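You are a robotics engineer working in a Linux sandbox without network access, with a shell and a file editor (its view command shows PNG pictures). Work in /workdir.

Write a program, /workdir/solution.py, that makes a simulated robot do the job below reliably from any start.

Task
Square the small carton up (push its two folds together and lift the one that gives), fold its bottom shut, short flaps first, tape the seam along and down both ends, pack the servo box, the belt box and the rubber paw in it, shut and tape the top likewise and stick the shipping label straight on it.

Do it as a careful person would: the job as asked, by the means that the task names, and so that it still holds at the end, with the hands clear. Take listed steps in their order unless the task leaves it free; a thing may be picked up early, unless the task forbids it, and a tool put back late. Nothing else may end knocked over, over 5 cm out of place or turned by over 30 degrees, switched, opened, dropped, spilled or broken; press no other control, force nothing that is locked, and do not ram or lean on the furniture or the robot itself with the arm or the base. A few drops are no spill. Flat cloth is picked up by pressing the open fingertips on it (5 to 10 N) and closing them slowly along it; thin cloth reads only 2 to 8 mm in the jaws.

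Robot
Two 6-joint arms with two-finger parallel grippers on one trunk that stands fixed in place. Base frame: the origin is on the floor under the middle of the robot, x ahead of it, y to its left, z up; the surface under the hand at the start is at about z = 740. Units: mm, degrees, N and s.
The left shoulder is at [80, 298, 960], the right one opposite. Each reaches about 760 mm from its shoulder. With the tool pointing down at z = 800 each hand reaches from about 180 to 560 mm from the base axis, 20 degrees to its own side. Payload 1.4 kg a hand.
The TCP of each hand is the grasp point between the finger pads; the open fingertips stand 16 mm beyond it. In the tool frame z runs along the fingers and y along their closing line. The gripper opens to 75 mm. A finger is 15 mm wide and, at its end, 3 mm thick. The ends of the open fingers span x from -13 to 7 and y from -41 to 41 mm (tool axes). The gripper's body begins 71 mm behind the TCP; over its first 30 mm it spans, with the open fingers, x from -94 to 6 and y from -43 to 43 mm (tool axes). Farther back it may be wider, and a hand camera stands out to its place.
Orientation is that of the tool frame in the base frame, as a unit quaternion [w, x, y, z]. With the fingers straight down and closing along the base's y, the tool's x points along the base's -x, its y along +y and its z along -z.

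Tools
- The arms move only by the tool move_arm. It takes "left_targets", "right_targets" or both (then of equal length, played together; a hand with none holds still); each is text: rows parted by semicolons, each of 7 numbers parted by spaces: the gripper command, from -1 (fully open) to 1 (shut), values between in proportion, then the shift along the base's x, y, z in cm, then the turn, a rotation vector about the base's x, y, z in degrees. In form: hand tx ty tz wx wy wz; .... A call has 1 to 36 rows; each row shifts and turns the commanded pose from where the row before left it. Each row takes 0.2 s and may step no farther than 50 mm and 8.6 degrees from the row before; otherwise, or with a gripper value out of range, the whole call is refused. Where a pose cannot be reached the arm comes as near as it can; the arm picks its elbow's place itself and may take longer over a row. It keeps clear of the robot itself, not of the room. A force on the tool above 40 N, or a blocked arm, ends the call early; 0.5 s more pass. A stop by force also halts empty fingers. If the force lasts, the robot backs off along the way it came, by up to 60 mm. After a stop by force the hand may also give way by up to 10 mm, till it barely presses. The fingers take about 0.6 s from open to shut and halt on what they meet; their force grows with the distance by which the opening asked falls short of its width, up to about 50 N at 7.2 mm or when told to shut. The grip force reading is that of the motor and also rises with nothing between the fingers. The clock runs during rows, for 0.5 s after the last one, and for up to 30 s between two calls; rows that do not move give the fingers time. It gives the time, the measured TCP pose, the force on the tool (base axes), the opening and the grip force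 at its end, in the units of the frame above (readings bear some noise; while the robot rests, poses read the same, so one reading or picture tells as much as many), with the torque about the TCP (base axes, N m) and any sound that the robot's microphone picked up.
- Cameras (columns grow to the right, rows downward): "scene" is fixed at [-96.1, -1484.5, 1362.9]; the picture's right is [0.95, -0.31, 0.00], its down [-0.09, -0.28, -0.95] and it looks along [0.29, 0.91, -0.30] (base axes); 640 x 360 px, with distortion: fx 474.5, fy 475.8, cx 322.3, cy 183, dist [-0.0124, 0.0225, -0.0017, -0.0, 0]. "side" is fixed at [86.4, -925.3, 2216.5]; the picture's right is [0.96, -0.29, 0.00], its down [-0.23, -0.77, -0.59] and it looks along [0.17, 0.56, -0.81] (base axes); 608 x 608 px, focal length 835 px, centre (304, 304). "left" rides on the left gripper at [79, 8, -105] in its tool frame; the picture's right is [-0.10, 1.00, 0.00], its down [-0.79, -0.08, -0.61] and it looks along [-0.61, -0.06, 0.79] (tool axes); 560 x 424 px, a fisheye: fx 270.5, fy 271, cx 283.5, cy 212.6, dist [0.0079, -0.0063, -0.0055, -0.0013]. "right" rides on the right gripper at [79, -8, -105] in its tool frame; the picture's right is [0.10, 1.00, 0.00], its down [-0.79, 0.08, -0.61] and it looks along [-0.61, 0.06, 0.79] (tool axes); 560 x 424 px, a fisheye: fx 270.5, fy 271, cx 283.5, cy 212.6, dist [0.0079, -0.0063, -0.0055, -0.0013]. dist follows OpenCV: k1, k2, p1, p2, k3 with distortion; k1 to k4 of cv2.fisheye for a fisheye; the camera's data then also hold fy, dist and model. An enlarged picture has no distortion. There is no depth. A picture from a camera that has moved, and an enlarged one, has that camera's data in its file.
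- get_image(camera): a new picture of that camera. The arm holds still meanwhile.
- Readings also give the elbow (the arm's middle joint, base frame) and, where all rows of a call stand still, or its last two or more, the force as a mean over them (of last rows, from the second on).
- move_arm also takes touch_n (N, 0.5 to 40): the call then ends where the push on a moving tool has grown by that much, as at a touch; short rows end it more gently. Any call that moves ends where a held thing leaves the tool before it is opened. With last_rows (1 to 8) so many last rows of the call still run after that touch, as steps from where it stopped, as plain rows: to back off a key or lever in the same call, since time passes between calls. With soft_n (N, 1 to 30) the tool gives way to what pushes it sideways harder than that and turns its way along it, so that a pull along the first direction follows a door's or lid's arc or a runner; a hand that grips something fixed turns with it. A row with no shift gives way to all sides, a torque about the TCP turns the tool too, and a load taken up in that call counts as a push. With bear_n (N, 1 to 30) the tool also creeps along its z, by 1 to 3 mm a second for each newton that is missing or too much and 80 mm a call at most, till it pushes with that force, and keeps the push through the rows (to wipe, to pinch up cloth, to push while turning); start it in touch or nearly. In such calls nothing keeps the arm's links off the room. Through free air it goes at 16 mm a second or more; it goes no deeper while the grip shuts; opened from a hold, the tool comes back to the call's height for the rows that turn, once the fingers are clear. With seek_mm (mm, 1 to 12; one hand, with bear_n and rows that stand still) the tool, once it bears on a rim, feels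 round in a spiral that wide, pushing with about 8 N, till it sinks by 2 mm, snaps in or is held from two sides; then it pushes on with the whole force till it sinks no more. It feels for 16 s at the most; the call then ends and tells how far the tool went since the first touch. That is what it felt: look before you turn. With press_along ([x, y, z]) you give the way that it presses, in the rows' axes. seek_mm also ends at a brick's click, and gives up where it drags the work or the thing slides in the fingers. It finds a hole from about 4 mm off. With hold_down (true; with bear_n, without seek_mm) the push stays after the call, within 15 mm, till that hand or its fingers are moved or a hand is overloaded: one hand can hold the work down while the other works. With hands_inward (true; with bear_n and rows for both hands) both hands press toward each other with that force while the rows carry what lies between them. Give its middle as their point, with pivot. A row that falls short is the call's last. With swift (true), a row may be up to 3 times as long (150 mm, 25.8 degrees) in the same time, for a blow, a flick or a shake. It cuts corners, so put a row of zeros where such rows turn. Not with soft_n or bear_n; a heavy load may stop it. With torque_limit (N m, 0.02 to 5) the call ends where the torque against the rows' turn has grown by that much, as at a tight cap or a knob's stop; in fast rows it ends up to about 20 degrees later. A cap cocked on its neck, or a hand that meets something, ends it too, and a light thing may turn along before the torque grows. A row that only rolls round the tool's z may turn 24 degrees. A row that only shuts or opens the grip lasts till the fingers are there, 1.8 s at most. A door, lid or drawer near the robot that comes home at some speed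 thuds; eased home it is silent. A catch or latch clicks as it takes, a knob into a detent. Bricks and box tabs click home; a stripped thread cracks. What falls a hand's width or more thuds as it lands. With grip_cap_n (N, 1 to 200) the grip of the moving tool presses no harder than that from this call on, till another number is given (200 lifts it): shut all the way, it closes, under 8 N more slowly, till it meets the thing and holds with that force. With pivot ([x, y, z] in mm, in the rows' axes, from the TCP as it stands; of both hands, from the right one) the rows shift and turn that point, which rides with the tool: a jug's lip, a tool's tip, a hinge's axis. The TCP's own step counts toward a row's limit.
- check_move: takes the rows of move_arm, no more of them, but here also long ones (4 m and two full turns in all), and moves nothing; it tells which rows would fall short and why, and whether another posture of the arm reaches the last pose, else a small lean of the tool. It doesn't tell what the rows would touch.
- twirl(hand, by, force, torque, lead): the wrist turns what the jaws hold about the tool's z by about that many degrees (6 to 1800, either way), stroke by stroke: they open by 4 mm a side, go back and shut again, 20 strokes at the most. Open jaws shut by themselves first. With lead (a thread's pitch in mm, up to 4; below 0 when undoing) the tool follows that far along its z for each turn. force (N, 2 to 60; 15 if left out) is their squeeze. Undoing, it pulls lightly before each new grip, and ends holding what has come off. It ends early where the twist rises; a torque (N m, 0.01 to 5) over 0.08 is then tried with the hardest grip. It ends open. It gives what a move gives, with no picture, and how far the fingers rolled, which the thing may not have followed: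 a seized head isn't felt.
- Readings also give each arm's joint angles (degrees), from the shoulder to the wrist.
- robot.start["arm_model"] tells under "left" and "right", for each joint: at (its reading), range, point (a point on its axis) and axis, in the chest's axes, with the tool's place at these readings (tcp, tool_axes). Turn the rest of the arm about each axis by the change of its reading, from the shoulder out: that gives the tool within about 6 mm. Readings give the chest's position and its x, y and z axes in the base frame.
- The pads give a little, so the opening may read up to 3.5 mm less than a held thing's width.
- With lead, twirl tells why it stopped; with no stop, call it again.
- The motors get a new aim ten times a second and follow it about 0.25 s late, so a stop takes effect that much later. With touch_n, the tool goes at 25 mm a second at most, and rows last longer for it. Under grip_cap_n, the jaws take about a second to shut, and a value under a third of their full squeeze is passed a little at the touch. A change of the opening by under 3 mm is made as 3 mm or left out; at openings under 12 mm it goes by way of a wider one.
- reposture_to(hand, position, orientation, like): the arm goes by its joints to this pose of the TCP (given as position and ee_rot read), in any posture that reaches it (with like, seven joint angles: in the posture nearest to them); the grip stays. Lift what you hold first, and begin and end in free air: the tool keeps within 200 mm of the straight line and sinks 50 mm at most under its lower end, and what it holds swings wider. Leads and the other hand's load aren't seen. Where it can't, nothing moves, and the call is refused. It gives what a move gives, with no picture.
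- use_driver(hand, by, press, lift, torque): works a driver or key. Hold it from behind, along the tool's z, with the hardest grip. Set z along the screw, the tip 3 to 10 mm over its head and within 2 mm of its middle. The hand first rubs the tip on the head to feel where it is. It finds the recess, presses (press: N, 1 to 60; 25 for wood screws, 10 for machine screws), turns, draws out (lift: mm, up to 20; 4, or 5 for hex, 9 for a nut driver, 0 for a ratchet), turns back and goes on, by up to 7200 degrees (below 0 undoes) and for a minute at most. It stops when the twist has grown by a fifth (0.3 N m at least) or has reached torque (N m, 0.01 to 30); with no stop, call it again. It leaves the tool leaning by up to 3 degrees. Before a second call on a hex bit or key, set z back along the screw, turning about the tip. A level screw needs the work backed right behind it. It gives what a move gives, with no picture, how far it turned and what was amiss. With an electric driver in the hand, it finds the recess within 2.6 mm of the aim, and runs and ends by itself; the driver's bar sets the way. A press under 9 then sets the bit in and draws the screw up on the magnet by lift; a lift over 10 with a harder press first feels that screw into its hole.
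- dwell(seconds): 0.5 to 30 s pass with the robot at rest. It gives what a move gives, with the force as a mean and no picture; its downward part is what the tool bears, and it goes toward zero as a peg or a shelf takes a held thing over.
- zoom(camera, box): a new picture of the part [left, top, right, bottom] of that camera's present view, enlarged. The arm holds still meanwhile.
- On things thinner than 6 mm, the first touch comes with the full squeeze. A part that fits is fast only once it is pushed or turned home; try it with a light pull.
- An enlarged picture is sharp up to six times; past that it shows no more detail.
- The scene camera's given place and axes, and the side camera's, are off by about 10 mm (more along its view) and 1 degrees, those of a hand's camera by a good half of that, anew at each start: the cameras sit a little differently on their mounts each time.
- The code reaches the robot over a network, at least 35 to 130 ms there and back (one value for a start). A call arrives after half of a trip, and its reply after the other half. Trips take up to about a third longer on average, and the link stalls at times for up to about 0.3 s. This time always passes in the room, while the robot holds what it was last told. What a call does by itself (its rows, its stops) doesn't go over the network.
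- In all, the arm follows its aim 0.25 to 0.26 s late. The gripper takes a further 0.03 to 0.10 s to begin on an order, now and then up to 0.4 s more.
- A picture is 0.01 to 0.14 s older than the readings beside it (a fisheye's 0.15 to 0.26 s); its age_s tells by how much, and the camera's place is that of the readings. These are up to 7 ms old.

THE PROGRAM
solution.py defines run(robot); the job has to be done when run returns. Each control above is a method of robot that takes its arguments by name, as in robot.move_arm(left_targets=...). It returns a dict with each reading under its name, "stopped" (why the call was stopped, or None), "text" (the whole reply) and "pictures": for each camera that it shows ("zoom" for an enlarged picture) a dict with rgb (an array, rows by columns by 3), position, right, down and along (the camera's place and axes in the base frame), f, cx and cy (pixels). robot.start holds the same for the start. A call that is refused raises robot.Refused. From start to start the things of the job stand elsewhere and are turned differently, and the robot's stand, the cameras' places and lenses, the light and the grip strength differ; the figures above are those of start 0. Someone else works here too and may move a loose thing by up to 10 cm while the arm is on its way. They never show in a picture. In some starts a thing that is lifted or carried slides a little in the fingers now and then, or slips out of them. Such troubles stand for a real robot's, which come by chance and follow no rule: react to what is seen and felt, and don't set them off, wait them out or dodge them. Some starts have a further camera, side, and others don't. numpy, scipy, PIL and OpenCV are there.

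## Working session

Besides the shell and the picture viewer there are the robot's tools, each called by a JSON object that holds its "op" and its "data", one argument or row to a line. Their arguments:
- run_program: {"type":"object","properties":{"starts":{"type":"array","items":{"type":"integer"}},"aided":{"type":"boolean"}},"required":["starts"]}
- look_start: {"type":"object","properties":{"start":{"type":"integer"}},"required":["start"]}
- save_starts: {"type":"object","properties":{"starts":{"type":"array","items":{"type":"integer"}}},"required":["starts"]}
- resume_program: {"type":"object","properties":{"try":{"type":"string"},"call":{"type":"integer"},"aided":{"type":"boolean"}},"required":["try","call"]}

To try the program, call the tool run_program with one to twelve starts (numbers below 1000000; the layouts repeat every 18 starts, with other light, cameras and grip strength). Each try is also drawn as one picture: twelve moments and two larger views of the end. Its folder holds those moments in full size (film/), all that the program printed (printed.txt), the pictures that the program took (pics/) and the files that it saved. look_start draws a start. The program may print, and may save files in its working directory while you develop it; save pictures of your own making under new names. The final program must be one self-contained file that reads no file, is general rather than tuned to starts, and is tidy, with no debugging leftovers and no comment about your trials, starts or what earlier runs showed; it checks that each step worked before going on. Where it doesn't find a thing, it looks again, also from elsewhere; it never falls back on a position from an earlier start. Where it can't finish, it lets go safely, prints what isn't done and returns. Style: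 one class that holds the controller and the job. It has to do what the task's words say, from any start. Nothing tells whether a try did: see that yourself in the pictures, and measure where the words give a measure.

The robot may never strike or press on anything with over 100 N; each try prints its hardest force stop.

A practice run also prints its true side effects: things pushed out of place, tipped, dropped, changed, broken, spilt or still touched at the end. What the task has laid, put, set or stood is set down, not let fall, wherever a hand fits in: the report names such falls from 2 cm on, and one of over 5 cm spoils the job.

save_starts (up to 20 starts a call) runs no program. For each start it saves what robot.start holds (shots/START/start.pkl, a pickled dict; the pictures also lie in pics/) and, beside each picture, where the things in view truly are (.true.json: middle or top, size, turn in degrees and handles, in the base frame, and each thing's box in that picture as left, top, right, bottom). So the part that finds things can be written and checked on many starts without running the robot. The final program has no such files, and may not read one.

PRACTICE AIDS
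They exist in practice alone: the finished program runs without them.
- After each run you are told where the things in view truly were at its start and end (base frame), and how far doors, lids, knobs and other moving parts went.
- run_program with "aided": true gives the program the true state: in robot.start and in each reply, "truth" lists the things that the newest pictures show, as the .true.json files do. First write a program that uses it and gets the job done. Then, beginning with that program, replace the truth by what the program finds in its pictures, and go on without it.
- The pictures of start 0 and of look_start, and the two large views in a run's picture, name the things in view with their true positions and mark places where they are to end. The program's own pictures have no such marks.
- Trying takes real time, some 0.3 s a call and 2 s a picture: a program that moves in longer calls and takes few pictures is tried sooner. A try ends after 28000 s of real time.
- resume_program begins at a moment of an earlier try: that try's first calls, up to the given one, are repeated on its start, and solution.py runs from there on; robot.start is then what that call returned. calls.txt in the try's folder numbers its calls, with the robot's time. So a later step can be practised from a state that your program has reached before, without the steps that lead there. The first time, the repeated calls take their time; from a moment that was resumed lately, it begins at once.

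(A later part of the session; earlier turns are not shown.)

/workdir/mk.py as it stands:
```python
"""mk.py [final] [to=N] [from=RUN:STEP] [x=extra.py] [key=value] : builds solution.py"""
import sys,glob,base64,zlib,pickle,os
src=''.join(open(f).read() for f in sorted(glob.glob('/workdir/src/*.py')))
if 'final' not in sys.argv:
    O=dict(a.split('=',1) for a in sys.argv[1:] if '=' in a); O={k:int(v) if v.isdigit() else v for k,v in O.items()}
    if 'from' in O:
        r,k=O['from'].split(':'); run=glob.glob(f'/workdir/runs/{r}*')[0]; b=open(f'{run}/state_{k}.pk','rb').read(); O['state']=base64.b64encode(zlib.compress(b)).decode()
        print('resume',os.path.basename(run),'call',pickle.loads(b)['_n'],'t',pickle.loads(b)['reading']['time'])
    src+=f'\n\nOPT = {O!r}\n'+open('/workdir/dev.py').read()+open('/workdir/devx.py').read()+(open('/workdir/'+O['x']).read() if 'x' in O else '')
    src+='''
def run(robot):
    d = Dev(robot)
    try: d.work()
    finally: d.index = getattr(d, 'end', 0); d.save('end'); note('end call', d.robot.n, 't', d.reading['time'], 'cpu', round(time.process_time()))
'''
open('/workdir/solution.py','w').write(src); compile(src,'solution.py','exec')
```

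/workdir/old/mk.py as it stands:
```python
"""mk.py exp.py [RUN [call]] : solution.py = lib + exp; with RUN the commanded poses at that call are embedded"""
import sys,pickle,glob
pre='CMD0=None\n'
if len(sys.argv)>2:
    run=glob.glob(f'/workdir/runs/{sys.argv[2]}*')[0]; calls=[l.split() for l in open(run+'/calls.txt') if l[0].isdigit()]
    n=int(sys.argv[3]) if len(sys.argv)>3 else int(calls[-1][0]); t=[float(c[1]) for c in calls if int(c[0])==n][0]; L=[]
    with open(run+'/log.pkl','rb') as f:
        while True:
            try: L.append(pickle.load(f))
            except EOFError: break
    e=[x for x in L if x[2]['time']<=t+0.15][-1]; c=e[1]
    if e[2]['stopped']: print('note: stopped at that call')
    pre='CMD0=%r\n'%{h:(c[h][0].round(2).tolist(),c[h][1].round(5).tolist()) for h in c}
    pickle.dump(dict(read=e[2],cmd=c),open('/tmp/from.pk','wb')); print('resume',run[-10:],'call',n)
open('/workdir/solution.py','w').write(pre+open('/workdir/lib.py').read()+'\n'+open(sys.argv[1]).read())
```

```bash
cd /workdir && awk '$1>=312 && $1<=332' runs/089_start113/moves.txt | cut -c1-130; echo; awk '$1>=392 && $1<=412' runs/089_start113/moves.txt | cut -c1-130; echo; cat t46.py
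```

```text
312 run_tape | r at 488 -115 929 miss 12 -3 -1 lag 3 2 -1 0 1 1 F 6 0 -1 w 22.0 
313 run_tape | r at 483 -113 919 miss 16 -4 3 lag 11 0 -1 -0 -2 0 F 2 -0 6 w 22.0 rip, rip
314 run_tape | r at 474 -103 920 miss 8 -4 3 lag 16 -2 -1 -1 -3 -0 F 2 -1 5 w 21.8 
315 withdraw | l at 382 -48 931 miss 1 -1 6 lag 0 0 0 0 0 0 F -2 0 -1 w 30.6 
316 hold_flap | l at 394 10 941 miss 1 -1 -1 lag 0 0 0 0 0 0 F -5 1 -0 w 0.0 
317 hold_flap | l at 395 10 930 miss -0 -1 -5 lag -0 -1 -2 0 0 0 F -0 0 1 w 0.0 
318 hold_flap | l at 389 13 914 miss 5 -4 3 lag 2 -2 -1 0 0 0 F -1 2 9 w 0.0 
319 hold_flap | l at 390 14 912 miss 5 -5 4 lag 4 -4 1 0 0 0 F -3 2 14 w 0.0 
320 run_tape | r at 459 -90 920 miss 2 -5 2 lag 16 -4 -1 -1 -3 -1 F 3 -0 7 w 21.8 rip
321 run_tape | r at 446 -82 920 miss -9 2 2 lag 12 -3 -1 -1 -2 -1 F 3 -1 5 w 21.8 rip
322 run_tape | r at 416 -63 921 miss -5 -2 2 lag 9 -4 -1 -1 -2 -1 F 1 1 5 w 21.8 
323 run_tape | r at 387 -45 922 miss -4 -3 0 lag 7 -6 -1 -1 -1 -1 F 1 0 5 w 21.8 
324 run_tape | r at 360 -30 924 miss -2 -4 -2 lag 6 -8 -1 -2 -1 -1 F 2 -0 5 w 21.8 snap
325 run_tape | r at 343 -20 925 miss -3 -2 -2 lag 5 -9 -1 -2 -1 -1 F 0 -2 4 w 22.0 
326 run_tape | r at 314 -15 891 miss 18 -3 32 lag 14 -10 -1 -2 -3 -2 F -0 -0 -3 w 21.8 
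327 run_tape | r at 326 -13 923 miss 3 -2 3 lag -0 3 -1 -2 -3 -2 F 0 -2 -4 w 21.8 
328 run_tape | r at 304 3 927 miss 3 -5 -0 lag 0 2 -1 -1 -2 -2 F 1 -2 -4 w 21.8 
329 run_tape | r at 302 -0 901 miss 3 -1 -0 lag 1 1 -1 -1 -2 -1 F 0 1 -2 w 21.8 
330 run_tape | r at 306 -5 895 miss 2 2 3 lag 2 2 -0 -1 -2 -1 F -1 1 -4 w 21.8 
331 stick | r at 319 -21 899 miss -5 14 -1 lag 4 6 -1 0 -1 1 F -2 2 -4 w 21.8 
332 stick | r at 322 -17 897 miss -8 11 1 lag 6 8 -0 1 -0 1 F -2 4 -3 w 22.0 

392 run_tape | r at 502 -102 928 miss 12 -5 -1 lag 2 2 0 0 1 0 F 3 1 -2 w 21.8 
393 run_tape | r at 497 -101 920 miss 15 -5 3 lag 9 -0 0 -0 -2 -0 F 3 -2 6 w 21.8 rip
394 run_tape | r at 484 -93 921 miss 12 -4 2 lag 16 -2 0 -1 -3 -1 F 3 -1 5 w 21.8 rip
395 withdraw | l at 372 -47 931 miss 2 -2 6 lag 0 0 0 0 0 0 F -0 0 -2 w 29.7 
396 hold_flap | l at 403 16 943 miss -0 -1 -2 lag 0 0 0 0 0 0 F -2 -0 -1 w 0.0 
397 hold_flap | l at 403 16 931 miss 0 -0 -6 lag 0 -0 -2 0 0 0 F 0 0 2 w 0.0 
398 hold_flap | l at 398 19 914 miss 5 -4 3 lag 2 -2 -1 0 0 0 F 0 0 9 w 0.0 
399 hold_flap | l at 398 20 913 miss 5 -4 4 lag 4 -4 0 0 0 0 F -2 2 13 w 0.0 
400 run_tape | r at 469 -81 921 miss 4 -4 2 lag 18 -4 0 -1 -4 -1 F 4 -1 6 w 21.8 rip
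401 run_tape | r at 458 -69 920 miss -9 -3 2 lag 13 -5 0 -1 -3 -1 F 2 -0 6 w 21.8 rip
402 run_tape | r at 429 -56 921 miss -6 -2 2 lag 10 -6 0 -1 -2 -1 F 2 -1 5 w 21.8 rip
403 run_tape | r at 401 -41 922 miss -6 -1 0 lag 7 -7 0 -1 -2 -1 F 2 -0 4 w 21.8 rip
404 run_tape | r at 369 -26 924 miss -1 -3 -2 lag 6 -8 0 -2 -2 -1 F 1 0 4 w 21.8 rip
405 run_tape | r at 352 -17 925 miss -1 -2 -2 lag 6 -9 0 -2 -1 -1 F 0 -2 6 w 21.8 rip, rip
406 run_tape | r at 345 -14 925 miss -3 -1 -3 lag 4 -9 0 -2 -1 -1 F 1 -2 4 w 21.8 
407 run_tape | r at 337 -9 928 miss 1 -3 -1 lag -2 4 0 -2 -1 -1 F 1 -1 -4 w 21.8 
408 run_tape | r at 310 9 926 miss 5 -9 1 lag -0 1 1 -2 -1 -1 F 0 -2 -6 w 21.8 
409 run_tape | r at 310 4 903 miss 4 -3 -2 lag 1 1 -0 -1 -1 -1 F 0 -2 -4 w 21.8 
410 run_tape | r at 313 1 899 miss 4 -2 -0 lag 2 -0 -0 -1 -1 -0 F -1 -1 -2 w 21.8 
411 stick | r at 327 -16 898 miss -5 12 -0 lag 4 4 -0 0 -0 1 F -1 2 -3 w 21.8 
412 stick | r at 330 -13 898 miss -8 9 -0 lag 5 6 -0 1 -0 1 F -4 3 -4 w 21.8 

# for each tape run: the roller's miss along the wall normal in the stick phase and after
exec(open('off.py').read())
import re
for d in sorted(sum([glob.glob(f'runs/{a}_*') for a in sys.argv[1:]],[])):
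    fits=loadall(d+'/fits.pk'); L=[l for l in open(d+'/moves.txt') if l.split()[1] in('run_tape','stick')]
    runs=[];last=-99
    for l in L:
        n=int(l.split()[0])
        if n-last>15: runs.append([])
        last=n; runs[-1].append(l)
    hand={int(l.split()[0]):l.split('in hand')[1].split('False')[0] for l in open(d+'/notes.txt') if 'in hand' in l}
    for r in runs:
        n0=int(r[0].split()[0]); c=[f['after'] for f in fits if max(f['views'])<=n0][-1]; fr=square_frame(c); top=top_of(c)
        out=[]
        for l in r:
            m=re.match(r'(\d+) (\w+) \| r at (.*?) miss (.*?) lag (.*?) F (.*?) w \S+(.*)',l)
            p=local(fr,np.array(m[3].split(),float)); out.append((m[2]=='stick',p[0],p[2]-top,''.join(x.strip()[0] for x in m[7].split(',') if x.strip()).replace('s','S')))
        f=lambda o:f"{'|' if o[0] else ''}{abs(o[1]):.0f}{o[3]}"
        near=[o for o in out[2:] if o[1]>100 and o[2]<-8]; far=[o for o in out if o[1]<-100 and o[2]<-8]
        hv=re.findall(r'-?[\d.]+(?:e-?\d+)?',hand.get(n0-1,''))
        print(d[-2:],n0,'rot',hv[4] if hv else '','near',' '.join(map(f,near)).ljust(42),'far',' '.join(map(f,far[1:8])))
```

```bash
cd /workdir && python3 mk.py to=3
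```

```text
(no output)
```

{"op": "run_program", "data": {
  "starts": [100,112,106,109,101,110,93,87,102,113],
  "aided": true
}}

```text
start 100: the program ran to its end; ended at 411 s after 162 calls; force stops 0; side effects: none; picture: runs/090_start100/film.png
truly, at the start (base frame, mm): small carton middle [418.0, -88.0, 742.0], turned -109.0 degrees; servo box middle [379.0, 203.0, 764.0], turned -173.0 degrees; small carton inside top [378.0, -75.0, 818.0], turned -109.0 degrees; belt box middle [332.0, 118.0, 761.0], turned -178.0 degrees; rubber paw middle [275.0, 194.0, 764.0], turned 4.0 degrees; shipping label middle [532.0, 199.0, 815.0], turned -113.0 degrees; small carton front bottom flap middle [336.0, -61.0, 742.0], turned to 0.0 degrees (shut 90.0, open 0.0); small carton left bottom flap middle [351.0, -29.0, 748.0], turned to 0.0 degrees (shut 90.0, open 0.0); order board middle [329.0, 161.0, 744.0], turned -176.0 degrees; small carton left wall middle [430.0, -55.0, 748.0], turned to 2.0 degrees (shut 90.0, open 0.0); small carton back bottom flap middle [289.0, -203.0, 751.0], turned to 0.0 degrees (shut 90.0, open 0.0); small carton back wall middle [371.0, -230.0, 751.0], turned to 178.0 degrees (shut 90.0, open 0.0); small carton right bottom flap middle [281.0, -237.0, 744.0], turned to -0.0 degrees (shut 90.0, open 0.0); small carton right wall middle [360.0, -264.0, 744.0], turned to 2.0 degrees (shut 90.0, open 0.0); small carton left top flap middle [508.0, -81.0, 748.0], turned to 0.0 degrees (shut 90.0, open 0.0); small carton front top flap middle [500.0, -115.0, 742.0], turned to 0.0 degrees (shut 90.0, open 0.0)
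truly, at the end (base frame, mm): small carton middle [438.0, -85.0, 742.0], turned -79.0 degrees; servo box middle [379.0, 203.0, 764.0], turned -173.0 degrees; small carton inside top [397.0, -93.0, 819.0], turned -79.0 degrees; belt box middle [332.0, 118.0, 761.0], turned -178.0 degrees; rubber paw middle [275.0, 194.0, 764.0], turned 4.0 degrees; shipping label middle [532.0, 199.0, 815.0], turned -113.0 degrees; small carton back bottom flap middle [354.0, -104.0, 895.0], turned to 0.3 degrees (shut 90.0, open 0.0); small carton back wall middle [439.0, -87.0, 895.0], turned to 90.8 degrees (shut 90.0, open 0.0); small carton right bottom flap middle [379.0, -212.0, 819.0], turned to 0.0 degrees (shut 90.0, open 0.0); small carton left bottom flap middle [336.0, 8.0, 819.0], turned to 0.2 degrees (shut 90.0, open 0.0); small carton right wall middle [460.0, -196.0, 819.0], turned to 89.2 degrees (shut 90.0, open 0.0); small carton left wall middle [417.0, 24.0, 819.0], turned to 89.2 degrees (shut 90.0, open 0.0); small carton back top flap middle [524.0, -71.0, 895.0], turned to -0.1 degrees (shut 90.0, open 0.0); small carton right top flap middle [541.0, -180.0, 818.0], turned to -0.0 degrees (shut 90.0, open 0.0); small carton left top flap middle [498.0, 39.0, 819.0], turned to 0.0 degrees (shut 90.0, open 0.0); small carton front bottom flap middle [354.0, -102.0, 742.0], turned to -0.1 degrees (shut 90.0, open 0.0)
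truly, parts that move: small carton front bottom flap turns from 90 (shut) to 0 (open) degrees: 0 at the start, -0.1 to 0.1 on the way, -0.1 at the end; small carton left bottom flap turns from 90 (shut) to 0 (open) degrees: 0 at the start, 0 to 0.2 on the way, 0.2 at the end; small carton left wall turns from 90 (shut) to 0 (open) degrees: 2 at the start, 2 to 135 on the way, 89.2 at the end; small carton back bottom flap turns from 90 (shut) to 0 (open) degrees: 0 at the start, 0 to 0.3 on the way, 0.3 at the end; small carton back wall turns from 90 (shut) to 0 (open) degrees: 178 at the start, 45 to 178 on the way, 90.8 at the end; small carton right bottom flap turns from 90 (shut) to 0 (open) degrees: -0 at the start, -0 to 0.1 on the way, 0 at the end; small carton right wall turns from 90 (shut) to 0 (open) degrees: 2 at the start, 2 to 135 on the way, 89.2 at the end; small carton left top flap turns from 90 (shut) to 0 (open) degrees: 0 at the start, 0 to 0 on the way, 0 at the end
The carton is packed, taped and labelled.

start 112: the program ran to its end; ended at 373 s after 147 calls; force stops 0; side effects: none; picture: runs/090_start112/film.png
truly, at the start (base frame, mm): small carton middle [509.0, 43.0, 742.0], turned -93.0 degrees; servo box middle [435.0, 254.0, 764.0], turned 94.0 degrees; small carton inside top [467.0, 45.0, 818.0], turned -93.0 degrees; belt box middle [352.0, 304.0, 761.0], turned 89.0 degrees; rubber paw middle [431.0, 357.0, 764.0], turned -89.0 degrees; shipping label middle [585.0, 303.0, 815.0], turned -91.0 degrees; order board middle [396.0, 305.0, 744.0], turned 91.0 degrees; small carton back bottom flap middle [415.0, -102.0, 751.0], turned to 0.0 degrees (shut 90.0, open 0.0); small carton front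 bottom flap middle [423.0, 48.0, 742.0], turned to 0.0 degrees (shut 90.0, open 0.0); small carton left bottom flap middle [429.0, 83.0, 748.0], turned to 0.0 degrees (shut 90.0, open 0.0); small carton right bottom flap middle [418.0, -137.0, 744.0], turned to -0.0 degrees (shut 90.0, open 0.0); small carton back wall middle [502.0, -106.0, 751.0], turned to 178.0 degrees (shut 90.0, open 0.0); small carton left wall middle [511.0, 78.0, 748.0], turned to 2.0 degrees (shut 90.0, open 0.0); small carton right wall middle [500.0, -142.0, 744.0], turned to 2.0 degrees (shut 90.0, open 0.0); label feeder middle [611.0, 302.0, 777.0], turned -91.0 degrees; small carton back top flap middle [588.0, -111.0, 751.0], turned to 0.0 degrees (shut 90.0, open 0.0)
truly, at the end (base frame, mm): small carton middle [448.0, -16.0, 742.0], turned -74.0 degrees; servo box middle [435.0, 254.0, 764.0], turned 94.0 degrees; small carton inside top [408.0, -27.0, 819.0], turned -74.0 degrees; belt box middle [352.0, 304.0, 761.0], turned 89.0 degrees; rubber paw middle [431.0, 357.0, 764.0], turned -89.0 degrees; shipping label middle [585.0, 303.0, 815.0], turned -91.0 degrees; small carton back bottom flap middle [366.0, -41.0, 895.0], turned to 0.0 degrees (shut 90.0, open 0.0); small carton back wall middle [449.0, -17.0, 895.0], turned to 90.8 degrees (shut 90.0, open 0.0); small carton right bottom flap middle [400.0, -147.0, 819.0], turned to 0.0 degrees (shut 90.0, open 0.0); small carton right wall middle [479.0, -124.0, 819.0], turned to 89.2 degrees (shut 90.0, open 0.0); small carton left bottom flap middle [339.0, 68.0, 819.0], turned to 0.1 degrees (shut 90.0, open 0.0); small carton back top flap middle [532.0, 6.0, 896.0], turned to -0.6 degrees (shut 90.0, open 0.0);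 small carton left wall middle [418.0, 91.0, 819.0], turned to 89.2 degrees (shut 90.0, open 0.0); small carton right top flap middle [558.0, -101.0, 818.0], turned to -0.0 degrees (shut 90.0, open 0.0); small carton front bottom flap middle [365.0, -39.0, 742.0], turned to -0.1 degrees (shut 90.0, open 0.0); small carton left top flap middle [497.0, 114.0, 819.0], turned to 0.0 degrees (shut 90.0, open 0.0)
truly, parts that move: small carton back bottom flap turns from 90 (shut) to 0 (open) degrees: 0 at the start, 0 to 0 on the way, 0 at the end; small carton front bottom flap turns from 90 (shut) to 0 (open) degrees: 0 at the start, -0.1 to 0.1 on the way, -0.1 at the end; small carton left bottom flap turns from 90 (shut) to 0 (open) degrees: 0 at the start, 0 to 0.1 on the way, 0.1 at the end; small carton right bottom flap turns from 90 (shut) to 0 (open) degrees: -0 at the start, -0 to -0 on the way, 0 at the end; small carton back wall turns from 90 (shut) to 0 (open) degrees: 178 at the start, 45 to 178 on the way, 90.8 at the end; small carton left wall turns from 90 (shut) to 0 (open) degrees: 2 at the start, 2 to 135 on the way, 89.2 at the end; small carton right wall turns from 90 (shut) to 0 (open) degrees: 2 at the start, 2 to 135 on the way, 89.2 at the end; small carton back top flap turns from 90 (shut) to 0 (open) degrees: 0 at the start, -0.6 to 0 on the way, -0.6 at the end
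The carton is packed, taped and labelled.

start 106: the program ran to its end; ended at 513 s after 217 calls; force stops 0; side effects: none; picture: runs/090_start106/film.png
truly, at the start (base frame, mm): small carton middle [433.0, 27.0, 742.0], turned -89.0 degrees; servo box middle [294.0, 316.0, 764.0], turned 7.0 degrees; small carton inside top [391.0, 26.0, 818.0], turned -89.0 degrees; belt box middle [340.0, 402.0, 761.0], turned 2.0 degrees; rubber paw middle [397.0, 326.0, 764.0], turned -176.0 degrees; shipping label middle [507.0, 309.0, 815.0], turned -87.0 degrees; order board middle [343.0, 358.0, 744.0], turned 4.0 degrees; small carton left bottom flap middle [350.0, 60.0, 748.0], turned to 0.0 degrees (shut 90.0, open 0.0); small carton front bottom flap middle [347.0, 25.0, 742.0], turned to 0.0 degrees (shut 90.0, open 0.0); small carton left wall middle [432.0, 62.0, 748.0], turned to 2.0 degrees (shut 90.0, open 0.0); small carton back bottom flap middle [350.0, -125.0, 751.0], turned to 0.0 degrees (shut 90.0, open 0.0); label feeder middle [533.0, 310.0, 777.0], turned -87.0 degrees; small carton right bottom flap middle [355.0, -160.0, 744.0], turned to -0.0 degrees (shut 90.0, open 0.0); small carton back wall middle [437.0, -123.0, 751.0], turned to 178.0 degrees (shut 90.0, open 0.0); small carton left top flap middle [514.0, 64.0, 748.0], turned to 0.0 degrees (shut 90.0, open 0.0); small carton right wall middle [438.0, -158.0, 744.0], turned to 2.0 degrees (shut 90.0, open 0.0)
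truly, at the end (base frame, mm): small carton middle [452.0, -44.0, 742.0], turned -84.0 degrees; servo box middle [294.0, 316.0, 764.0], turned 7.0 degrees; small carton inside top [410.0, -48.0, 819.0], turned -84.0 degrees; belt box middle [340.0, 402.0, 761.0], turned 2.0 degrees; rubber paw middle [397.0, 326.0, 764.0], turned -176.0 degrees; shipping label middle [507.0, 309.0, 815.0], turned -87.0 degrees; small carton back bottom flap middle [367.0, -55.0, 895.0], turned to 0.0 degrees (shut 90.0, open 0.0); small carton back wall middle [453.0, -46.0, 895.0], turned to 90.8 degrees (shut 90.0, open 0.0); small carton right bottom flap middle [382.0, -165.0, 819.0], turned to 0.0 degrees (shut 90.0, open 0.0); small carton left bottom flap middle [359.0, 58.0, 819.0], turned to -0.2 degrees (shut 90.0, open 0.0); small carton right wall middle [464.0, -156.0, 819.0], turned to 89.2 degrees (shut 90.0, open 0.0); small carton left wall middle [441.0, 67.0, 819.0], turned to 89.2 degrees (shut 90.0, open 0.0); small carton back top flap middle [538.0, -37.0, 895.0], turned to 0.0 degrees (shut 90.0, open 0.0); small carton right top flap middle [546.0, -147.0, 818.0], turned to 0.3 degrees (shut 90.0, open 0.0); small carton left top flap middle [523.0, 75.0, 819.0], turned to -0.0 degrees (shut 90.0, open 0.0); small carton front bottom flap middle [366.0, -53.0, 742.0], turned to -0.1 degrees (shut 90.0, open 0.0)
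truly, parts that move: small carton left bottom flap turns from 90 (shut) to 0 (open) degrees: 0 at the start, -0.4 to 0 on the way, -0.2 at the end; small carton front bottom flap turns from 90 (shut) to 0 (open) degrees: 0 at the start, -0.1 to 0.8 on the way, -0.1 at the end; small carton left wall turns from 90 (shut) to 0 (open) degrees: 2 at the start, 2 to 135 on the way, 89.2 at the end; small carton back bottom flap turns from 90 (shut) to 0 (open) degrees: 0 at the start, 0 to 0 on the way, 0 at the end; small carton right bottom flap turns from 90 (shut) to 0 (open) degrees: -0 at the start, -0 to -0 on the way, 0 at the end; small carton back wall turns from 90 (shut) to 0 (open) degrees: 178 at the start, 45 to 178 on the way, 90.8 at the end; small carton left top flap turns from 90 (shut) to 0 (open) degrees: 0 at the start, 0 to 0 on the way, -0 at the end; small carton right wall turns from 90 (shut) to 0 (open) degrees: 2 at the start, 2 to 135 on the way, 89.2 at the end
The carton is packed, taped and labelled.

start 109: the program ran to its end; ended at 344 s after 134 calls; force stops 0; side effects: none; picture: runs/090_start109/film.png
truly, at the start (base frame, mm): servo box middle [398.0, 124.0, 764.0], turned 80.0 degrees; small carton inside top [454.0, -85.0, 818.0], turned -97.0 degrees; belt box middle [330.0, 193.0, 761.0], turned 75.0 degrees; rubber paw middle [419.0, 226.0, 764.0], turned -103.0 degrees; shipping label middle [556.0, 227.0, 815.0], turned -91.0 degrees; small carton front bottom flap middle [410.0, -79.0, 742.0], turned to 0.0 degrees (shut 90.0, open 0.0); small carton left bottom flap middle [418.0, -45.0, 748.0], turned to 0.0 degrees (shut 90.0, open 0.0); order board middle [373.0, 183.0, 744.0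], turned 77.0 degrees; small carton back bottom flap middle [391.0, -228.0, 751.0], turned to 0.0 degrees (shut 90.0, open 0.0); small carton left wall middle [500.0, -55.0, 748.0], turned to 2.0 degrees (shut 90.0, open 0.0); small carton right bottom flap middle [391.0, -263.0, 744.0], turned to -0.0 degrees (shut 90.0, open 0.0); small carton back wall middle [477.0, -239.0, 751.0], turned to 178.0 degrees (shut 90.0, open 0.0); small carton right wall middle [473.0, -274.0, 744.0], turned to 2.0 degrees (shut 90.0, open 0.0); small carton left top flap middle [582.0, -66.0, 748.0], turned to 0.0 degrees (shut 90.0, open 0.0); small carton front top flap middle [581.0, -101.0, 742.0], turned to 0.0 degrees (shut 90.0, open 0.0); small carton back top flap middle [563.0, -250.0, 751.0], turned to 0.0 degrees (shut 90.0, open 0.0)
truly, at the end (base frame, mm): small carton middle [461.0, -77.0, 742.0], turned -77.0 degrees; servo box middle [398.0, 124.0, 764.0], turned 80.0 degrees; small carton inside top [420.0, -87.0, 819.0], turned -77.0 degrees; belt box middle [330.0, 193.0, 761.0], turned 75.0 degrees; rubber paw middle [419.0, 226.0, 764.0], turned -103.0 degrees; shipping label middle [556.0, 227.0, 815.0], turned -91.0 degrees; small carton back bottom flap middle [378.0, -99.0, 895.0], turned to 0.0 degrees (shut 90.0, open 0.0); small carton back wall middle [462.0, -79.0, 895.0], turned to 90.7 degrees (shut 90.0, open 0.0); small carton right bottom flap middle [407.0, -206.0, 819.0], turned to 0.0 degrees (shut 90.0, open 0.0); small carton left bottom flap middle [355.0, 11.0, 819.0], turned to 0.2 degrees (shut 90.0, open 0.0); small carton right wall middle [487.0, -187.0, 819.0], turned to 89.3 degrees (shut 90.0, open 0.0); small carton left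 wall middle [435.0, 31.0, 819.0], turned to 89.3 degrees (shut 90.0, open 0.0); small carton back top flap middle [546.0, -59.0, 895.0], turned to 0.0 degrees (shut 90.0, open 0.0); small carton right top flap middle [568.0, -168.0, 818.0], turned to -0.0 degrees (shut 90.0, open 0.0); small carton left top flap middle [516.0, 50.0, 819.0], turned to 0.0 degrees (shut 90.0, open 0.0); small carton front bottom flap middle [377.0, -97.0, 742.0], turned to -0.1 degrees (shut 90.0, open 0.0)
truly, parts that move: small carton front bottom flap turns from 90 (shut) to 0 (open) degrees: 0 at the start, -0.1 to 0.1 on the way, -0.1 at the end; small carton left bottom flap turns from 90 (shut) to 0 (open) degrees: 0 at the start, 0 to 0.2 on the way, 0.2 at the end; small carton back bottom flap turns from 90 (shut) to 0 (open) degrees: 0 at the start, 0 to 0 on the way, 0 at the end; small carton left wall turns from 90 (shut) to 0 (open) degrees: 2 at the start, 2 to 135 on the way, 89.3 at the end; small carton right bottom flap turns from 90 (shut) to 0 (open) degrees: -0 at the start, -0 to -0 on the way, 0 at the end; small carton back wall turns from 90 (shut) to 0 (open) degrees: 178 at the start, 45 to 178 on the way, 90.7 at the end; small carton right wall turns from 90 (shut) to 0 (open) degrees: 2 at the start, 2 to 135 on the way, 89.3 at the end; small carton left top flap turns from 90 (shut) to 0 (open) degrees: 0 at the start, 0 to 0 on the way, 0 at the end
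The carton is packed, taped and labelled.

start 101: the program ran to its end; ended at 294 s after 105 calls; force stops 0; side effects: none; picture: runs/090_start101/film.png
truly, at the start (base frame, mm): small carton middle [446.0, -114.0, 742.0], turned -115.0 degrees; servo box middle [414.0, 138.0, 764.0], turned 98.0 degrees; small carton inside top [408.0, -96.0, 818.0], turned -115.0 degrees; belt box middle [328.0, 183.0, 761.0], turned 93.0 degrees; rubber paw middle [403.0, 242.0, 764.0], turned -85.0 degrees; shipping label middle [560.0, 187.0, 815.0], turned -85.0 degrees; order board middle [372.0, 187.0, 744.0], turned 95.0 degrees; small carton front bottom flap middle [368.0, -77.0, 742.0], turned to 0.0 degrees (shut 90.0, open 0.0); small carton left bottom flap middle [387.0, -47.0, 748.0], turned to 0.0 degrees (shut 90.0, open 0.0); small carton back bottom flap middle [304.0, -213.0, 751.0], turned to 0.0 degrees (shut 90.0, open 0.0); small carton left wall middle [461.0, -83.0, 748.0], turned to 2.0 degrees (shut 90.0, open 0.0); small carton right bottom flap middle [292.0, -246.0, 744.0], turned to -0.0 degrees (shut 90.0, open 0.0); small carton back wall middle [382.0, -250.0, 751.0], turned to 178.0 degrees (shut 90.0, open 0.0); small carton right wall middle [367.0, -282.0, 744.0], turned to 2.0 degrees (shut 90.0, open 0.0); small carton left top flap middle [535.0, -118.0, 748.0], turned to 0.0 degrees (shut 90.0, open 0.0); small carton front top flap middle [524.0, -151.0, 742.0], turned to 0.0 degrees (shut 90.0, open 0.0)
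truly, at the end (base frame, mm): small carton middle [438.0, -80.0, 742.0], turned -83.0 degrees; servo box middle [414.0, 138.0, 764.0], turned 98.0 degrees; small carton inside top [396.0, -85.0, 819.0], turned -83.0 degrees; belt box middle [328.0, 183.0, 761.0], turned 93.0 degrees; rubber paw middle [403.0, 242.0, 764.0], turned -85.0 degrees; shipping label middle [560.0, 187.0, 815.0], turned -85.0 degrees; small carton back bottom flap middle [352.0, -91.0, 896.0], turned to 0.0 degrees (shut 90.0, open 0.0); small carton back wall middle [438.0, -81.0, 895.0], turned to 90.5 degrees (shut 90.0, open 0.0); small carton right bottom flap middle [370.0, -201.0, 819.0], turned to 0.0 degrees (shut 90.0, open 0.0); small carton right wall middle [452.0, -191.0, 819.0], turned to 89.5 degrees (shut 90.0, open 0.0); small carton left bottom flap middle [342.0, 20.0, 819.0], turned to 0.1 degrees (shut 90.0, open 0.0); small carton back top flap middle [524.0, -70.0, 895.0], turned to 0.0 degrees (shut 90.0, open 0.0); small carton left wall middle [424.0, 31.0, 819.0], turned to 89.5 degrees (shut 90.0, open 0.0); small carton right top flap middle [534.0, -181.0, 818.0], turned to -0.0 degrees (shut 90.0, open 0.0); small carton left top flap middle [506.0, 41.0, 819.0], turned to 0.0 degrees (shut 90.0, open 0.0); small carton front bottom flap middle [352.0, -90.0, 742.0], turned to -0.1 degrees (shut 90.0, open 0.0)
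truly, parts that move: small carton front bottom flap turns from 90 (shut) to 0 (open) degrees: 0 at the start, -0.1 to 0.1 on the way, -0.1 at the end; small carton left bottom flap turns from 90 (shut) to 0 (open) degrees: 0 at the start, 0 to 0.1 on the way, 0.1 at the end; small carton back bottom flap turns from 90 (shut) to 0 (open) degrees: 0 at the start, 0 to 0 on the way, 0 at the end; small carton left wall turns from 90 (shut) to 0 (open) degrees: 2 at the start, 2 to 135.1 on the way, 89.5 at the end; small carton right bottom flap turns from 90 (shut) to 0 (open) degrees: -0 at the start, -0 to -0 on the way, 0 at the end; small carton back wall turns from 90 (shut) to 0 (open) degrees: 178 at the start, 45 to 178 on the way, 90.5 at the end; small carton right wall turns from 90 (shut) to 0 (open) degrees: 2 at the start, 2 to 135.1 on the way, 89.5 at the end; small carton left top flap turns from 90 (shut) to 0 (open) degrees: 0 at the start, 0 to 0 on the way, 0 at the end
The carton is packed, taped and labelled.

start 110: the program ran to its end; ended at 353 s after 134 calls; force stops 0; side effects: none; picture: runs/090_start110/film.png
truly, at the start (base frame, mm): small carton middle [511.0, -93.0, 742.0], turned -179.0 degrees; servo box middle [440.0, 171.0, 764.0], turned 150.0 degrees; small carton inside top [510.0, -51.0, 818.0], turned -179.0 degrees; belt box middle [352.0, 130.0, 761.0], turned 145.0 degrees; rubber paw middle [352.0, 225.0, 764.0], turned -33.0 degrees; shipping label middle [552.0, 205.0, 815.0], turned -90.0 degrees; small carton back wall middle [361.0, -97.0, 751.0], turned to 178.0 degrees (shut 90.0, open 0.0); small carton right wall middle [326.0, -98.0, 744.0], turned to 2.0 degrees (shut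 90.0, open 0.0); small carton right top flap middle [328.0, -180.0, 744.0], turned to -0.0 degrees (shut 90.0, open 0.0); small carton back top flap middle [363.0, -183.0, 751.0], turned to 0.0 degrees (shut 90.0, open 0.0); order board middle [376.0, 167.0, 744.0], turned 147.0 degrees; small carton right bottom flap middle [324.0, -15.0, 744.0], turned to -0.0 degrees (shut 90.0, open 0.0); small carton back bottom flap middle [359.0, -11.0, 751.0], turned to 0.0 degrees (shut 90.0, open 0.0); small carton front top flap middle [513.0, -179.0, 742.0], turned to 0.0 degrees (shut 90.0, open 0.0); label feeder middle [578.0, 205.0, 777.0], turned -90.0 degrees; small carton front bottom flap middle [509.0, -7.0, 742.0], turned to 0.0 degrees (shut 90.0, open 0.0)
truly, at the end (base frame, mm): small carton middle [435.0, -93.0, 742.0], turned -80.0 degrees; servo box middle [440.0, 171.0, 764.0], turned 150.0 degrees; small carton inside top [394.0, -100.0, 819.0], turned -80.0 degrees; belt box middle [352.0, 130.0, 761.0], turned 145.0 degrees; rubber paw middle [352.0, 225.0, 764.0], turned -33.0 degrees; shipping label middle [552.0, 205.0, 815.0], turned -90.0 degrees; small carton back bottom flap middle [351.0, -109.0, 895.0], turned to 0.4 degrees (shut 90.0, open 0.0); small carton back wall middle [436.0, -95.0, 895.0], turned to 90.7 degrees (shut 90.0, open 0.0); small carton left bottom flap middle [335.0, 2.0, 819.0], turned to 0.2 degrees (shut 90.0, open 0.0); small carton right bottom flap middle [374.0, -218.0, 819.0], turned to 0.0 degrees (shut 90.0, open 0.0); small carton right wall middle [455.0, -204.0, 819.0], turned to 89.3 degrees (shut 90.0, open 0.0); small carton left wall middle [416.0, 16.0, 819.0], turned to 89.3 degrees (shut 90.0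, open 0.0); small carton back top flap middle [521.0, -80.0, 895.0], turned to 0.4 degrees (shut 90.0, open 0.0); small carton right top flap middle [536.0, -190.0, 818.0], turned to 0.0 degrees (shut 90.0, open 0.0); small carton left top flap middle [497.0, 31.0, 819.0], turned to 0.0 degrees (shut 90.0, open 0.0); small carton front bottom flap middle [350.0, -108.0, 742.0], turned to -0.1 degrees (shut 90.0, open 0.0)
truly, parts that move: small carton back wall turns from 90 (shut) to 0 (open) degrees: 178 at the start, 45 to 178 on the way, 90.7 at the end; small carton right wall turns from 90 (shut) to 0 (open) degrees: 2 at the start, 2 to 135 on the way, 89.3 at the end; small carton right top flap turns from 90 (shut) to 0 (open) degrees: -0 at the start, -0 to -0 on the way, 0 at the end; small carton back top flap turns from 90 (shut) to 0 (open) degrees: 0 at the start, 0 to 0.5 on the way, 0.4 at the end; small carton right bottom flap turns from 90 (shut) to 0 (open) degrees: -0 at the start, -0 to -0 on the way, 0 at the end; small carton back bottom flap turns from 90 (shut) to 0 (open) degrees: 0 at the start, 0 to 0.4 on the way, 0.4 at the end; small carton front top flap turns from 90 (shut) to 0 (open) degrees: 0 at the start, 0 to 0.1 on the way, 0.1 at the end; small carton front bottom flap turns from 90 (shut) to 0 (open) degrees: 0 at the start, -0.1 to 0.1 on the way, -0.1 at the end
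The carton is packed, taped and labelled.

start 93: the program ran to its end; ended at 313 s after 116 calls; force stops 0; side effects: none; picture: runs/090_start93/film.png
truly, at the start (base frame, mm): small carton middle [519.0, -22.0, 742.0], turned -100.0 degrees; servo box middle [502.0, 239.0, 764.0], turned 174.0 degrees; small carton inside top [477.0, -15.0, 818.0], turned -100.0 degrees; belt box middle [438.0, 167.0, 761.0], turned 169.0 degrees; rubber paw middle [399.0, 254.0, 764.0], turned -9.0 degrees; shipping label middle [602.0, 256.0, 815.0], turned -90.0 degrees; small carton back bottom flap middle [407.0, -155.0, 751.0], turned to 0.0 degrees (shut 90.0, open 0.0); small carton front bottom flap middle [434.0, -7.0, 742.0], turned to 0.0 degrees (shut 90.0, open 0.0); small carton right bottom flap middle [405.0, -190.0, 744.0], turned to -0.0 degrees (shut 90.0, open 0.0); small carton left bottom flap middle [444.0, 27.0, 748.0], turned to 0.0 degrees (shut 90.0, open 0.0); small carton back wall middle [492.0, -170.0, 751.0], turned to 178.0 degrees (shut 90.0, open 0.0); small carton right wall middle [486.0, -205.0, 744.0], turned to 2.0 degrees (shut 90.0, open 0.0); small carton left wall middle [525.0, 12.0, 748.0], turned to 2.0 degrees (shut 90.0, open 0.0); shop rag middle [133.0, 822.0, 961.0], its own corners [[243.0, 708.0, 961.0], [249.0, 926.0, 961.0], [29.0, 932.0, 961.0], [23.0, 714.0, 961.0]], 100% lying open; top tool chest drawer middle [-50.0, 667.0, 872.0], slid to 0.0 (shut 0.0, open 375.0); order board middle [445.0, 210.0, 744.0], turned 171.0 degrees
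truly, at the end (base frame, mm): small carton middle [465.0, -30.0, 742.0], turned -80.0 degrees; servo box middle [502.0, 239.0, 764.0], turned 174.0 degrees; small carton inside top [423.0, -37.0, 819.0], turned -80.0 degrees; belt box middle [438.0, 167.0, 761.0], turned 169.0 degrees; rubber paw middle [399.0, 254.0, 764.0], turned -9.0 degrees; shipping label middle [602.0, 256.0, 815.0], turned -90.0 degrees; small carton back bottom flap middle [380.0, -46.0, 895.0], turned to 0.0 degrees (shut 90.0, open 0.0); small carton back wall middle [465.0, -32.0, 895.0], turned to 90.7 degrees (shut 90.0, open 0.0); small carton right bottom flap middle [403.0, -155.0, 819.0], turned to 0.0 degrees (shut 90.0, open 0.0); small carton left bottom flap middle [365.0, 65.0, 819.0], turned to 0.1 degrees (shut 90.0, open 0.0); small carton right wall middle [484.0, -141.0, 819.0], turned to 89.3 degrees (shut 90.0, open 0.0); small carton left wall middle [446.0, 79.0, 819.0], turned to 89.3 degrees (shut 90.0, open 0.0); small carton back top flap middle [550.0, -17.0, 895.0], turned to 0.0 degrees (shut 90.0, open 0.0); small carton right top flap middle [565.0, -127.0, 818.0], turned to -0.0 degrees (shut 90.0, open 0.0); small carton left top flap middle [527.0, 93.0, 819.0], turned to 0.0 degrees (shut 90.0, open 0.0); small carton front bottom flap middle [380.0, -45.0, 742.0], turned to -0.1 degrees (shut 90.0, open 0.0)
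truly, parts that move: small carton back bottom flap turns from 90 (shut) to 0 (open) degrees: 0 at the start, 0 to 0 on the way, 0 at the end; small carton front bottom flap turns from 90 (shut) to 0 (open) degrees: 0 at the start, -0.1 to 0.1 on the way, -0.1 at the end; small carton right bottom flap turns from 90 (shut) to 0 (open) degrees: -0 at the start, -0 to -0 on the way, 0 at the end; small carton left bottom flap turns from 90 (shut) to 0 (open) degrees: 0 at the start, 0 to 0.1 on the way, 0.1 at the end; small carton back wall turns from 90 (shut) to 0 (open) degrees: 178 at the start, 45 to 178 on the way, 90.7 at the end; small carton right wall turns from 90 (shut) to 0 (open) degrees: 2 at the start, 2 to 135 on the way, 89.3 at the end; small carton left wall turns from 90 (shut) to 0 (open) degrees: 2 at the start, 2 to 135 on the way, 89.3 at the end; top tool chest drawer slides from 0 (shut) to 375 (open) mm: 0 at the start, 0 to 0 on the way, 0 at the end
The carton is packed, taped and labelled.

start 87: the program ran to its end; ended at 273 s after 103 calls; force stops 0; side effects: none; picture: runs/090_start87/film.png
truly, at the start (base frame, mm): small carton middle [447.0, -85.0, 742.0], turned -97.0 degrees; servo box middle [377.0, 294.0, 764.0], turned -86.0 degrees; small carton inside top [406.0, -80.0, 818.0], turned -97.0 degrees; belt box middle [460.0, 244.0, 761.0], turned -91.0 degrees; rubber paw middle [381.0, 190.0, 764.0], turned 91.0 degrees; shipping label middle [586.0, 211.0, 815.0], turned -72.0 degrees; order board middle [416.0, 243.0, 744.0], turned -89.0 degrees; small carton left bottom flap middle [370.0, -40.0, 748.0], turned to 0.0 degrees (shut 90.0, open 0.0); small carton front bottom flap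 middle [362.0, -75.0, 742.0], turned to 0.0 degrees (shut 90.0, open 0.0); label feeder middle [610.0, 219.0, 777.0], turned -72.0 degrees; small carton back bottom flap middle [343.0, -223.0, 751.0], turned to 0.0 degrees (shut 90.0, open 0.0); small carton left wall middle [452.0, -51.0, 748.0], turned to 2.0 degrees (shut 90.0, open 0.0); small carton right bottom flap middle [342.0, -259.0, 744.0], turned to -0.0 degrees (shut 90.0, open 0.0); small carton back wall middle [429.0, -234.0, 751.0], turned to 178.0 degrees (shut 90.0, open 0.0); small carton right wall middle [424.0, -269.0, 744.0], turned to 2.0 degrees (shut 90.0, open 0.0); small carton left top flap middle [534.0, -61.0, 748.0], turned to 0.0 degrees (shut 90.0, open 0.0)
truly, at the end (base frame, mm): small carton middle [449.0, -48.0, 742.0], turned -84.0 degrees; servo box middle [377.0, 294.0, 764.0], turned -86.0 degrees; small carton inside top [407.0, -52.0, 819.0], turned -84.0 degrees; belt box middle [460.0, 244.0, 761.0], turned -91.0 degrees; rubber paw middle [381.0, 190.0, 764.0], turned 91.0 degrees; shipping label middle [586.0, 211.0, 815.0], turned -72.0 degrees; small carton back bottom flap middle [364.0, -58.0, 896.0], turned to 0.0 degrees (shut 90.0, open 0.0); small carton back wall middle [450.0, -49.0, 895.0], turned to 90.7 degrees (shut 90.0, open 0.0); small carton right bottom flap middle [379.0, -168.0, 819.0], turned to 0.0 degrees (shut 90.0, open 0.0); small carton left bottom flap middle [356.0, 54.0, 819.0], turned to 0.2 degrees (shut 90.0, open 0.0); small carton right wall middle [461.0, -160.0, 819.0], turned to 89.3 degrees (shut 90.0, open 0.0); small carton back top flap middle [535.0, -40.0, 895.0], turned to 0.0 degrees (shut 90.0, open 0.0); small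 carton left wall middle [438.0, 63.0, 819.0], turned to 89.3 degrees (shut 90.0, open 0.0); small carton right top flap middle [543.0, -151.0, 818.0], turned to -0.0 degrees (shut 90.0, open 0.0); small carton left top flap middle [520.0, 71.0, 819.0], turned to 0.0 degrees (shut 90.0, open 0.0); small carton front bottom flap middle [363.0, -57.0, 742.0], turned to -0.1 degrees (shut 90.0, open 0.0)
truly, parts that move: small carton left bottom flap turns from 90 (shut) to 0 (open) degrees: 0 at the start, 0 to 0.2 on the way, 0.2 at the end; small carton front bottom flap turns from 90 (shut) to 0 (open) degrees: 0 at the start, -0.1 to 0.1 on the way, -0.1 at the end; small carton back bottom flap turns from 90 (shut) to 0 (open) degrees: 0 at the start, 0 to 0 on the way, 0 at the end; small carton left wall turns from 90 (shut) to 0 (open) degrees: 2 at the start, 2 to 135 on the way, 89.3 at the end; small carton right bottom flap turns from 90 (shut) to 0 (open) degrees: -0 at the start, -0 to -0 on the way, 0 at the end; small carton back wall turns from 90 (shut) to 0 (open) degrees: 178 at the start, 45 to 178 on the way, 90.7 at the end; small carton right wall turns from 90 (shut) to 0 (open) degrees: 2 at the start, 2 to 135 on the way, 89.3 at the end; small carton left top flap turns from 90 (shut) to 0 (open) degrees: 0 at the start, 0 to 0 on the way, 0 at the end
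The carton is packed, taped and labelled.

start 102: the program ran to its end; ended at 493 s after 172 calls; force stops 0; side effects: none; picture: runs/090_start102/film.png
truly, at the start (base frame, mm): small carton middle [504.0, -74.0, 742.0], turned -90.0 degrees; servo box middle [426.0, 326.0, 764.0], turned -92.0 degrees; small carton inside top [462.0, -74.0, 818.0], turned -90.0 degrees; belt box middle [503.0, 267.0, 761.0], turned -97.0 degrees; rubber paw middle [419.0, 222.0, 764.0], turned 85.0 degrees; shipping label middle [645.0, 190.0, 815.0], turned -92.0 degrees; small carton left bottom flap middle [422.0, -39.0, 748.0], turned to 0.0 degrees (shut 90.0, open 0.0); small carton front bottom flap middle [418.0, -74.0, 742.0], turned to 0.0 degrees (shut 90.0, open 0.0); shop rag middle [133.0, 772.0, 961.0], its own corners [[243.0, 658.0, 961.0], [249.0, 876.0, 961.0], [29.0, 882.0, 961.0], [23.0, 664.0, 961.0]], 100% lying open; small carton back bottom flap middle [417.0, -224.0, 751.0], turned to 0.0 degrees (shut 90.0, open 0.0); small carton left wall middle [504.0, -39.0, 748.0], turned to 2.0 degrees (shut 90.0, open 0.0); top tool chest drawer middle [-50.0, 617.0, 872.0], slid to 0.0 (shut 0.0, open 375.0); small carton right bottom flap middle [421.0, -259.0, 744.0], turned to -0.0 degrees (shut 90.0, open 0.0); small carton back wall middle [504.0, -224.0, 751.0], turned to 178.0 degrees (shut 90.0, open 0.0); second tool chest drawer middle [-50.0, 617.0, 779.0], slid to 0.0 (shut 0.0, open 375.0); small carton right wall middle [504.0, -259.0, 744.0], turned to 2.0 degrees (shut 90.0, open 0.0)
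truly, at the end (base frame, mm): small carton middle [473.0, 22.0, 742.0], turned -74.0 degrees; servo box middle [426.0, 326.0, 764.0], turned -92.0 degrees; small carton inside top [433.0, 10.0, 819.0], turned -74.0 degrees; belt box middle [503.0, 267.0, 761.0], turned -97.0 degrees; rubber paw middle [419.0, 222.0, 764.0], turned 85.0 degrees; shipping label middle [645.0, 190.0, 815.0], turned -92.0 degrees; small carton back bottom flap middle [389.0, 5.0, 895.0], turned to 0.0 degrees (shut 90.0, open 0.0); small carton back wall middle [472.0, 28.0, 895.0], turned to 87.6 degrees (shut 90.0, open 0.0); small carton right bottom flap middle [423.0, -105.0, 819.0], turned to 0.2 degrees (shut 90.0, open 0.0); small carton left bottom flap middle [363.0, 111.0, 819.0], turned to -0.3 degrees (shut 90.0, open 0.0); small carton left wall middle [443.0, 133.0, 819.0], turned to 92.4 degrees (shut 90.0, open 0.0); small carton right wall middle [503.0, -83.0, 819.0], turned to 92.4 degrees (shut 90.0, open 0.0); small carton back top flap middle [555.0, 51.0, 895.0], turned to -0.1 degrees (shut 90.0, open 0.0); small carton left top flap middle [522.0, 155.0, 819.0], turned to -0.1 degrees (shut 90.0, open 0.0); small carton right top flap middle [582.0, -60.0, 818.0], turned to 0.4 degrees (shut 90.0, open 0.0); small carton front bottom flap middle [390.0, -2.0, 742.0], turned to -0.0 degrees (shut 90.0, open 0.0)
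truly, parts that move: small carton left bottom flap turns from 90 (shut) to 0 (open) degrees: 0 at the start, -0.5 to 0 on the way, -0.3 at the end; small carton front bottom flap turns from 90 (shut) to 0 (open) degrees: 0 at the start, -0.1 to 1 on the way, -0 at the end; small carton back bottom flap turns from 90 (shut) to 0 (open) degrees: 0 at the start, 0 to 0 on the way, 0 at the end; small carton left wall turns from 90 (shut) to 0 (open) degrees: 2 at the start, 2 to 135 on the way, 92.4 at the end; top tool chest drawer slides from 0 (shut) to 375 (open) mm: 0 at the start, 0 to 0 on the way, 0 at the end; small carton right bottom flap turns from 90 (shut) to 0 (open) degrees: -0 at the start, -0 to 0.2 on the way, 0.2 at the end; small carton back wall turns from 90 (shut) to 0 (open) degrees: 178 at the start, 45 to 178 on the way, 87.6 at the end; second tool chest drawer slides from 0 (shut) to 375 (open) mm: 0 at the start, 0 to 0 on the way, 0 at the end
The carton is packed, taped and labelled.

start 113: the program ran to its end; ended at 273 s after 103 calls; force stops 0; side effects: none; picture: runs/090_start113/film.png
truly, at the start (base frame, mm): small carton middle [440.0, -31.0, 742.0], turned -99.0 degrees; servo box middle [340.0, 317.0, 764.0], turned -87.0 degrees; small carton inside top [399.0, -24.0, 818.0], turned -99.0 degrees; belt box middle [422.0, 265.0, 761.0], turned -92.0 degrees; rubber paw middle [342.0, 213.0, 764.0], turned 90.0 degrees; shipping label middle [536.0, 204.0, 815.0], turned -105.0 degrees; order board middle [378.0, 265.0, 744.0], turned -90.0 degrees; small carton front bottom flap middle [355.0, -17.0, 742.0], turned to 0.0 degrees (shut 90.0, open 0.0); small carton left bottom flap middle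 [365.0, 17.0, 748.0], turned to 0.0 degrees (shut 90.0, open 0.0); small carton back bottom flap middle [330.0, -165.0, 751.0], turned to 0.0 degrees (shut 90.0, open 0.0); small carton left wall middle [446.0, 4.0, 748.0], turned to 2.0 degrees (shut 90.0, open 0.0); small carton back wall middle [416.0, -179.0, 751.0], turned to 178.0 degrees (shut 90.0, open 0.0); small carton right wall middle [410.0, -214.0, 744.0], turned to 2.0 degrees (shut 90.0, open 0.0); label feeder middle [561.0, 198.0, 777.0], turned -105.0 degrees; small carton left top flap middle [527.0, -10.0, 748.0], turned to 0.0 degrees (shut 90.0, open 0.0); small carton front top flap middle [525.0, -45.0, 742.0], turned to 0.0 degrees (shut 90.0, open 0.0)
truly, at the end (base frame, mm): small carton middle [453.0, -38.0, 742.0], turned -75.0 degrees; servo box middle [340.0, 317.0, 764.0], turned -87.0 degrees; small carton inside top [412.0, -49.0, 819.0], turned -75.0 degrees; belt box middle [422.0, 265.0, 761.0], turned -92.0 degrees; rubber paw middle [342.0, 213.0, 764.0], turned 90.0 degrees; shipping label middle [536.0, 204.0, 815.0], turned -105.0 degrees; small carton back bottom flap middle [370.0, -63.0, 896.0], turned to -0.8 degrees (shut 90.0, open 0.0); small carton back wall middle [454.0, -41.0, 895.0], turned to 91.1 degrees (shut 90.0, open 0.0); small carton left bottom flap middle [345.0, 47.0, 819.0], turned to 0.4 degrees (shut 90.0, open 0.0); small carton right bottom flap middle [403.0, -169.0, 819.0], turned to -0.2 degrees (shut 90.0, open 0.0); small carton left wall middle [424.0, 69.0, 819.0], turned to 88.9 degrees (shut 90.0, open 0.0); small carton back top flap middle [537.0, -18.0, 896.0], turned to -1.3 degrees (shut 90.0, open 0.0); small carton right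 wall middle [482.0, -147.0, 819.0], turned to 88.9 degrees (shut 90.0, open 0.0); small carton left top flap middle [504.0, 89.0, 819.0], turned to 1.4 degrees (shut 90.0, open 0.0); small carton right top flap middle [562.0, -126.0, 818.0], turned to -0.0 degrees (shut 90.0, open 0.0); small carton front bottom flap middle [370.0, -60.0, 742.0], turned to -0.1 degrees (shut 90.0, open 0.0)
truly, parts that move: small carton front bottom flap turns from 90 (shut) to 0 (open) degrees: 0 at the start, -0.1 to 2.8 on the way, -0.1 at the end; small carton left bottom flap turns from 90 (shut) to 0 (open) degrees: 0 at the start, 0 to 0.4 on the way, 0.4 at the end; small carton back bottom flap turns from 90 (shut) to 0 (open) degrees: 0 at the start, -0.8 to 0 on the way, -0.8 at the end; small carton left wall turns from 90 (shut) to 0 (open) degrees: 2 at the start, 2 to 135 on the way, 88.9 at the end; small carton back wall turns from 90 (shut) to 0 (open) degrees: 178 at the start, 45 to 178 on the way, 91.1 at the end; small carton right wall turns from 90 (shut) to 0 (open) degrees: 2 at the start, 2 to 135 on the way, 88.9 at the end; small carton left top flap turns from 90 (shut) to 0 (open) degrees: 0 at the start, 0 to 10.4 on the way, 1.4 at the end; small carton front top flap turns from 90 (shut) to 0 (open) degrees: 0 at the start, 0 to 0.1 on the way, 0.1 at the end
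The carton is packed, taped and labelled.
```

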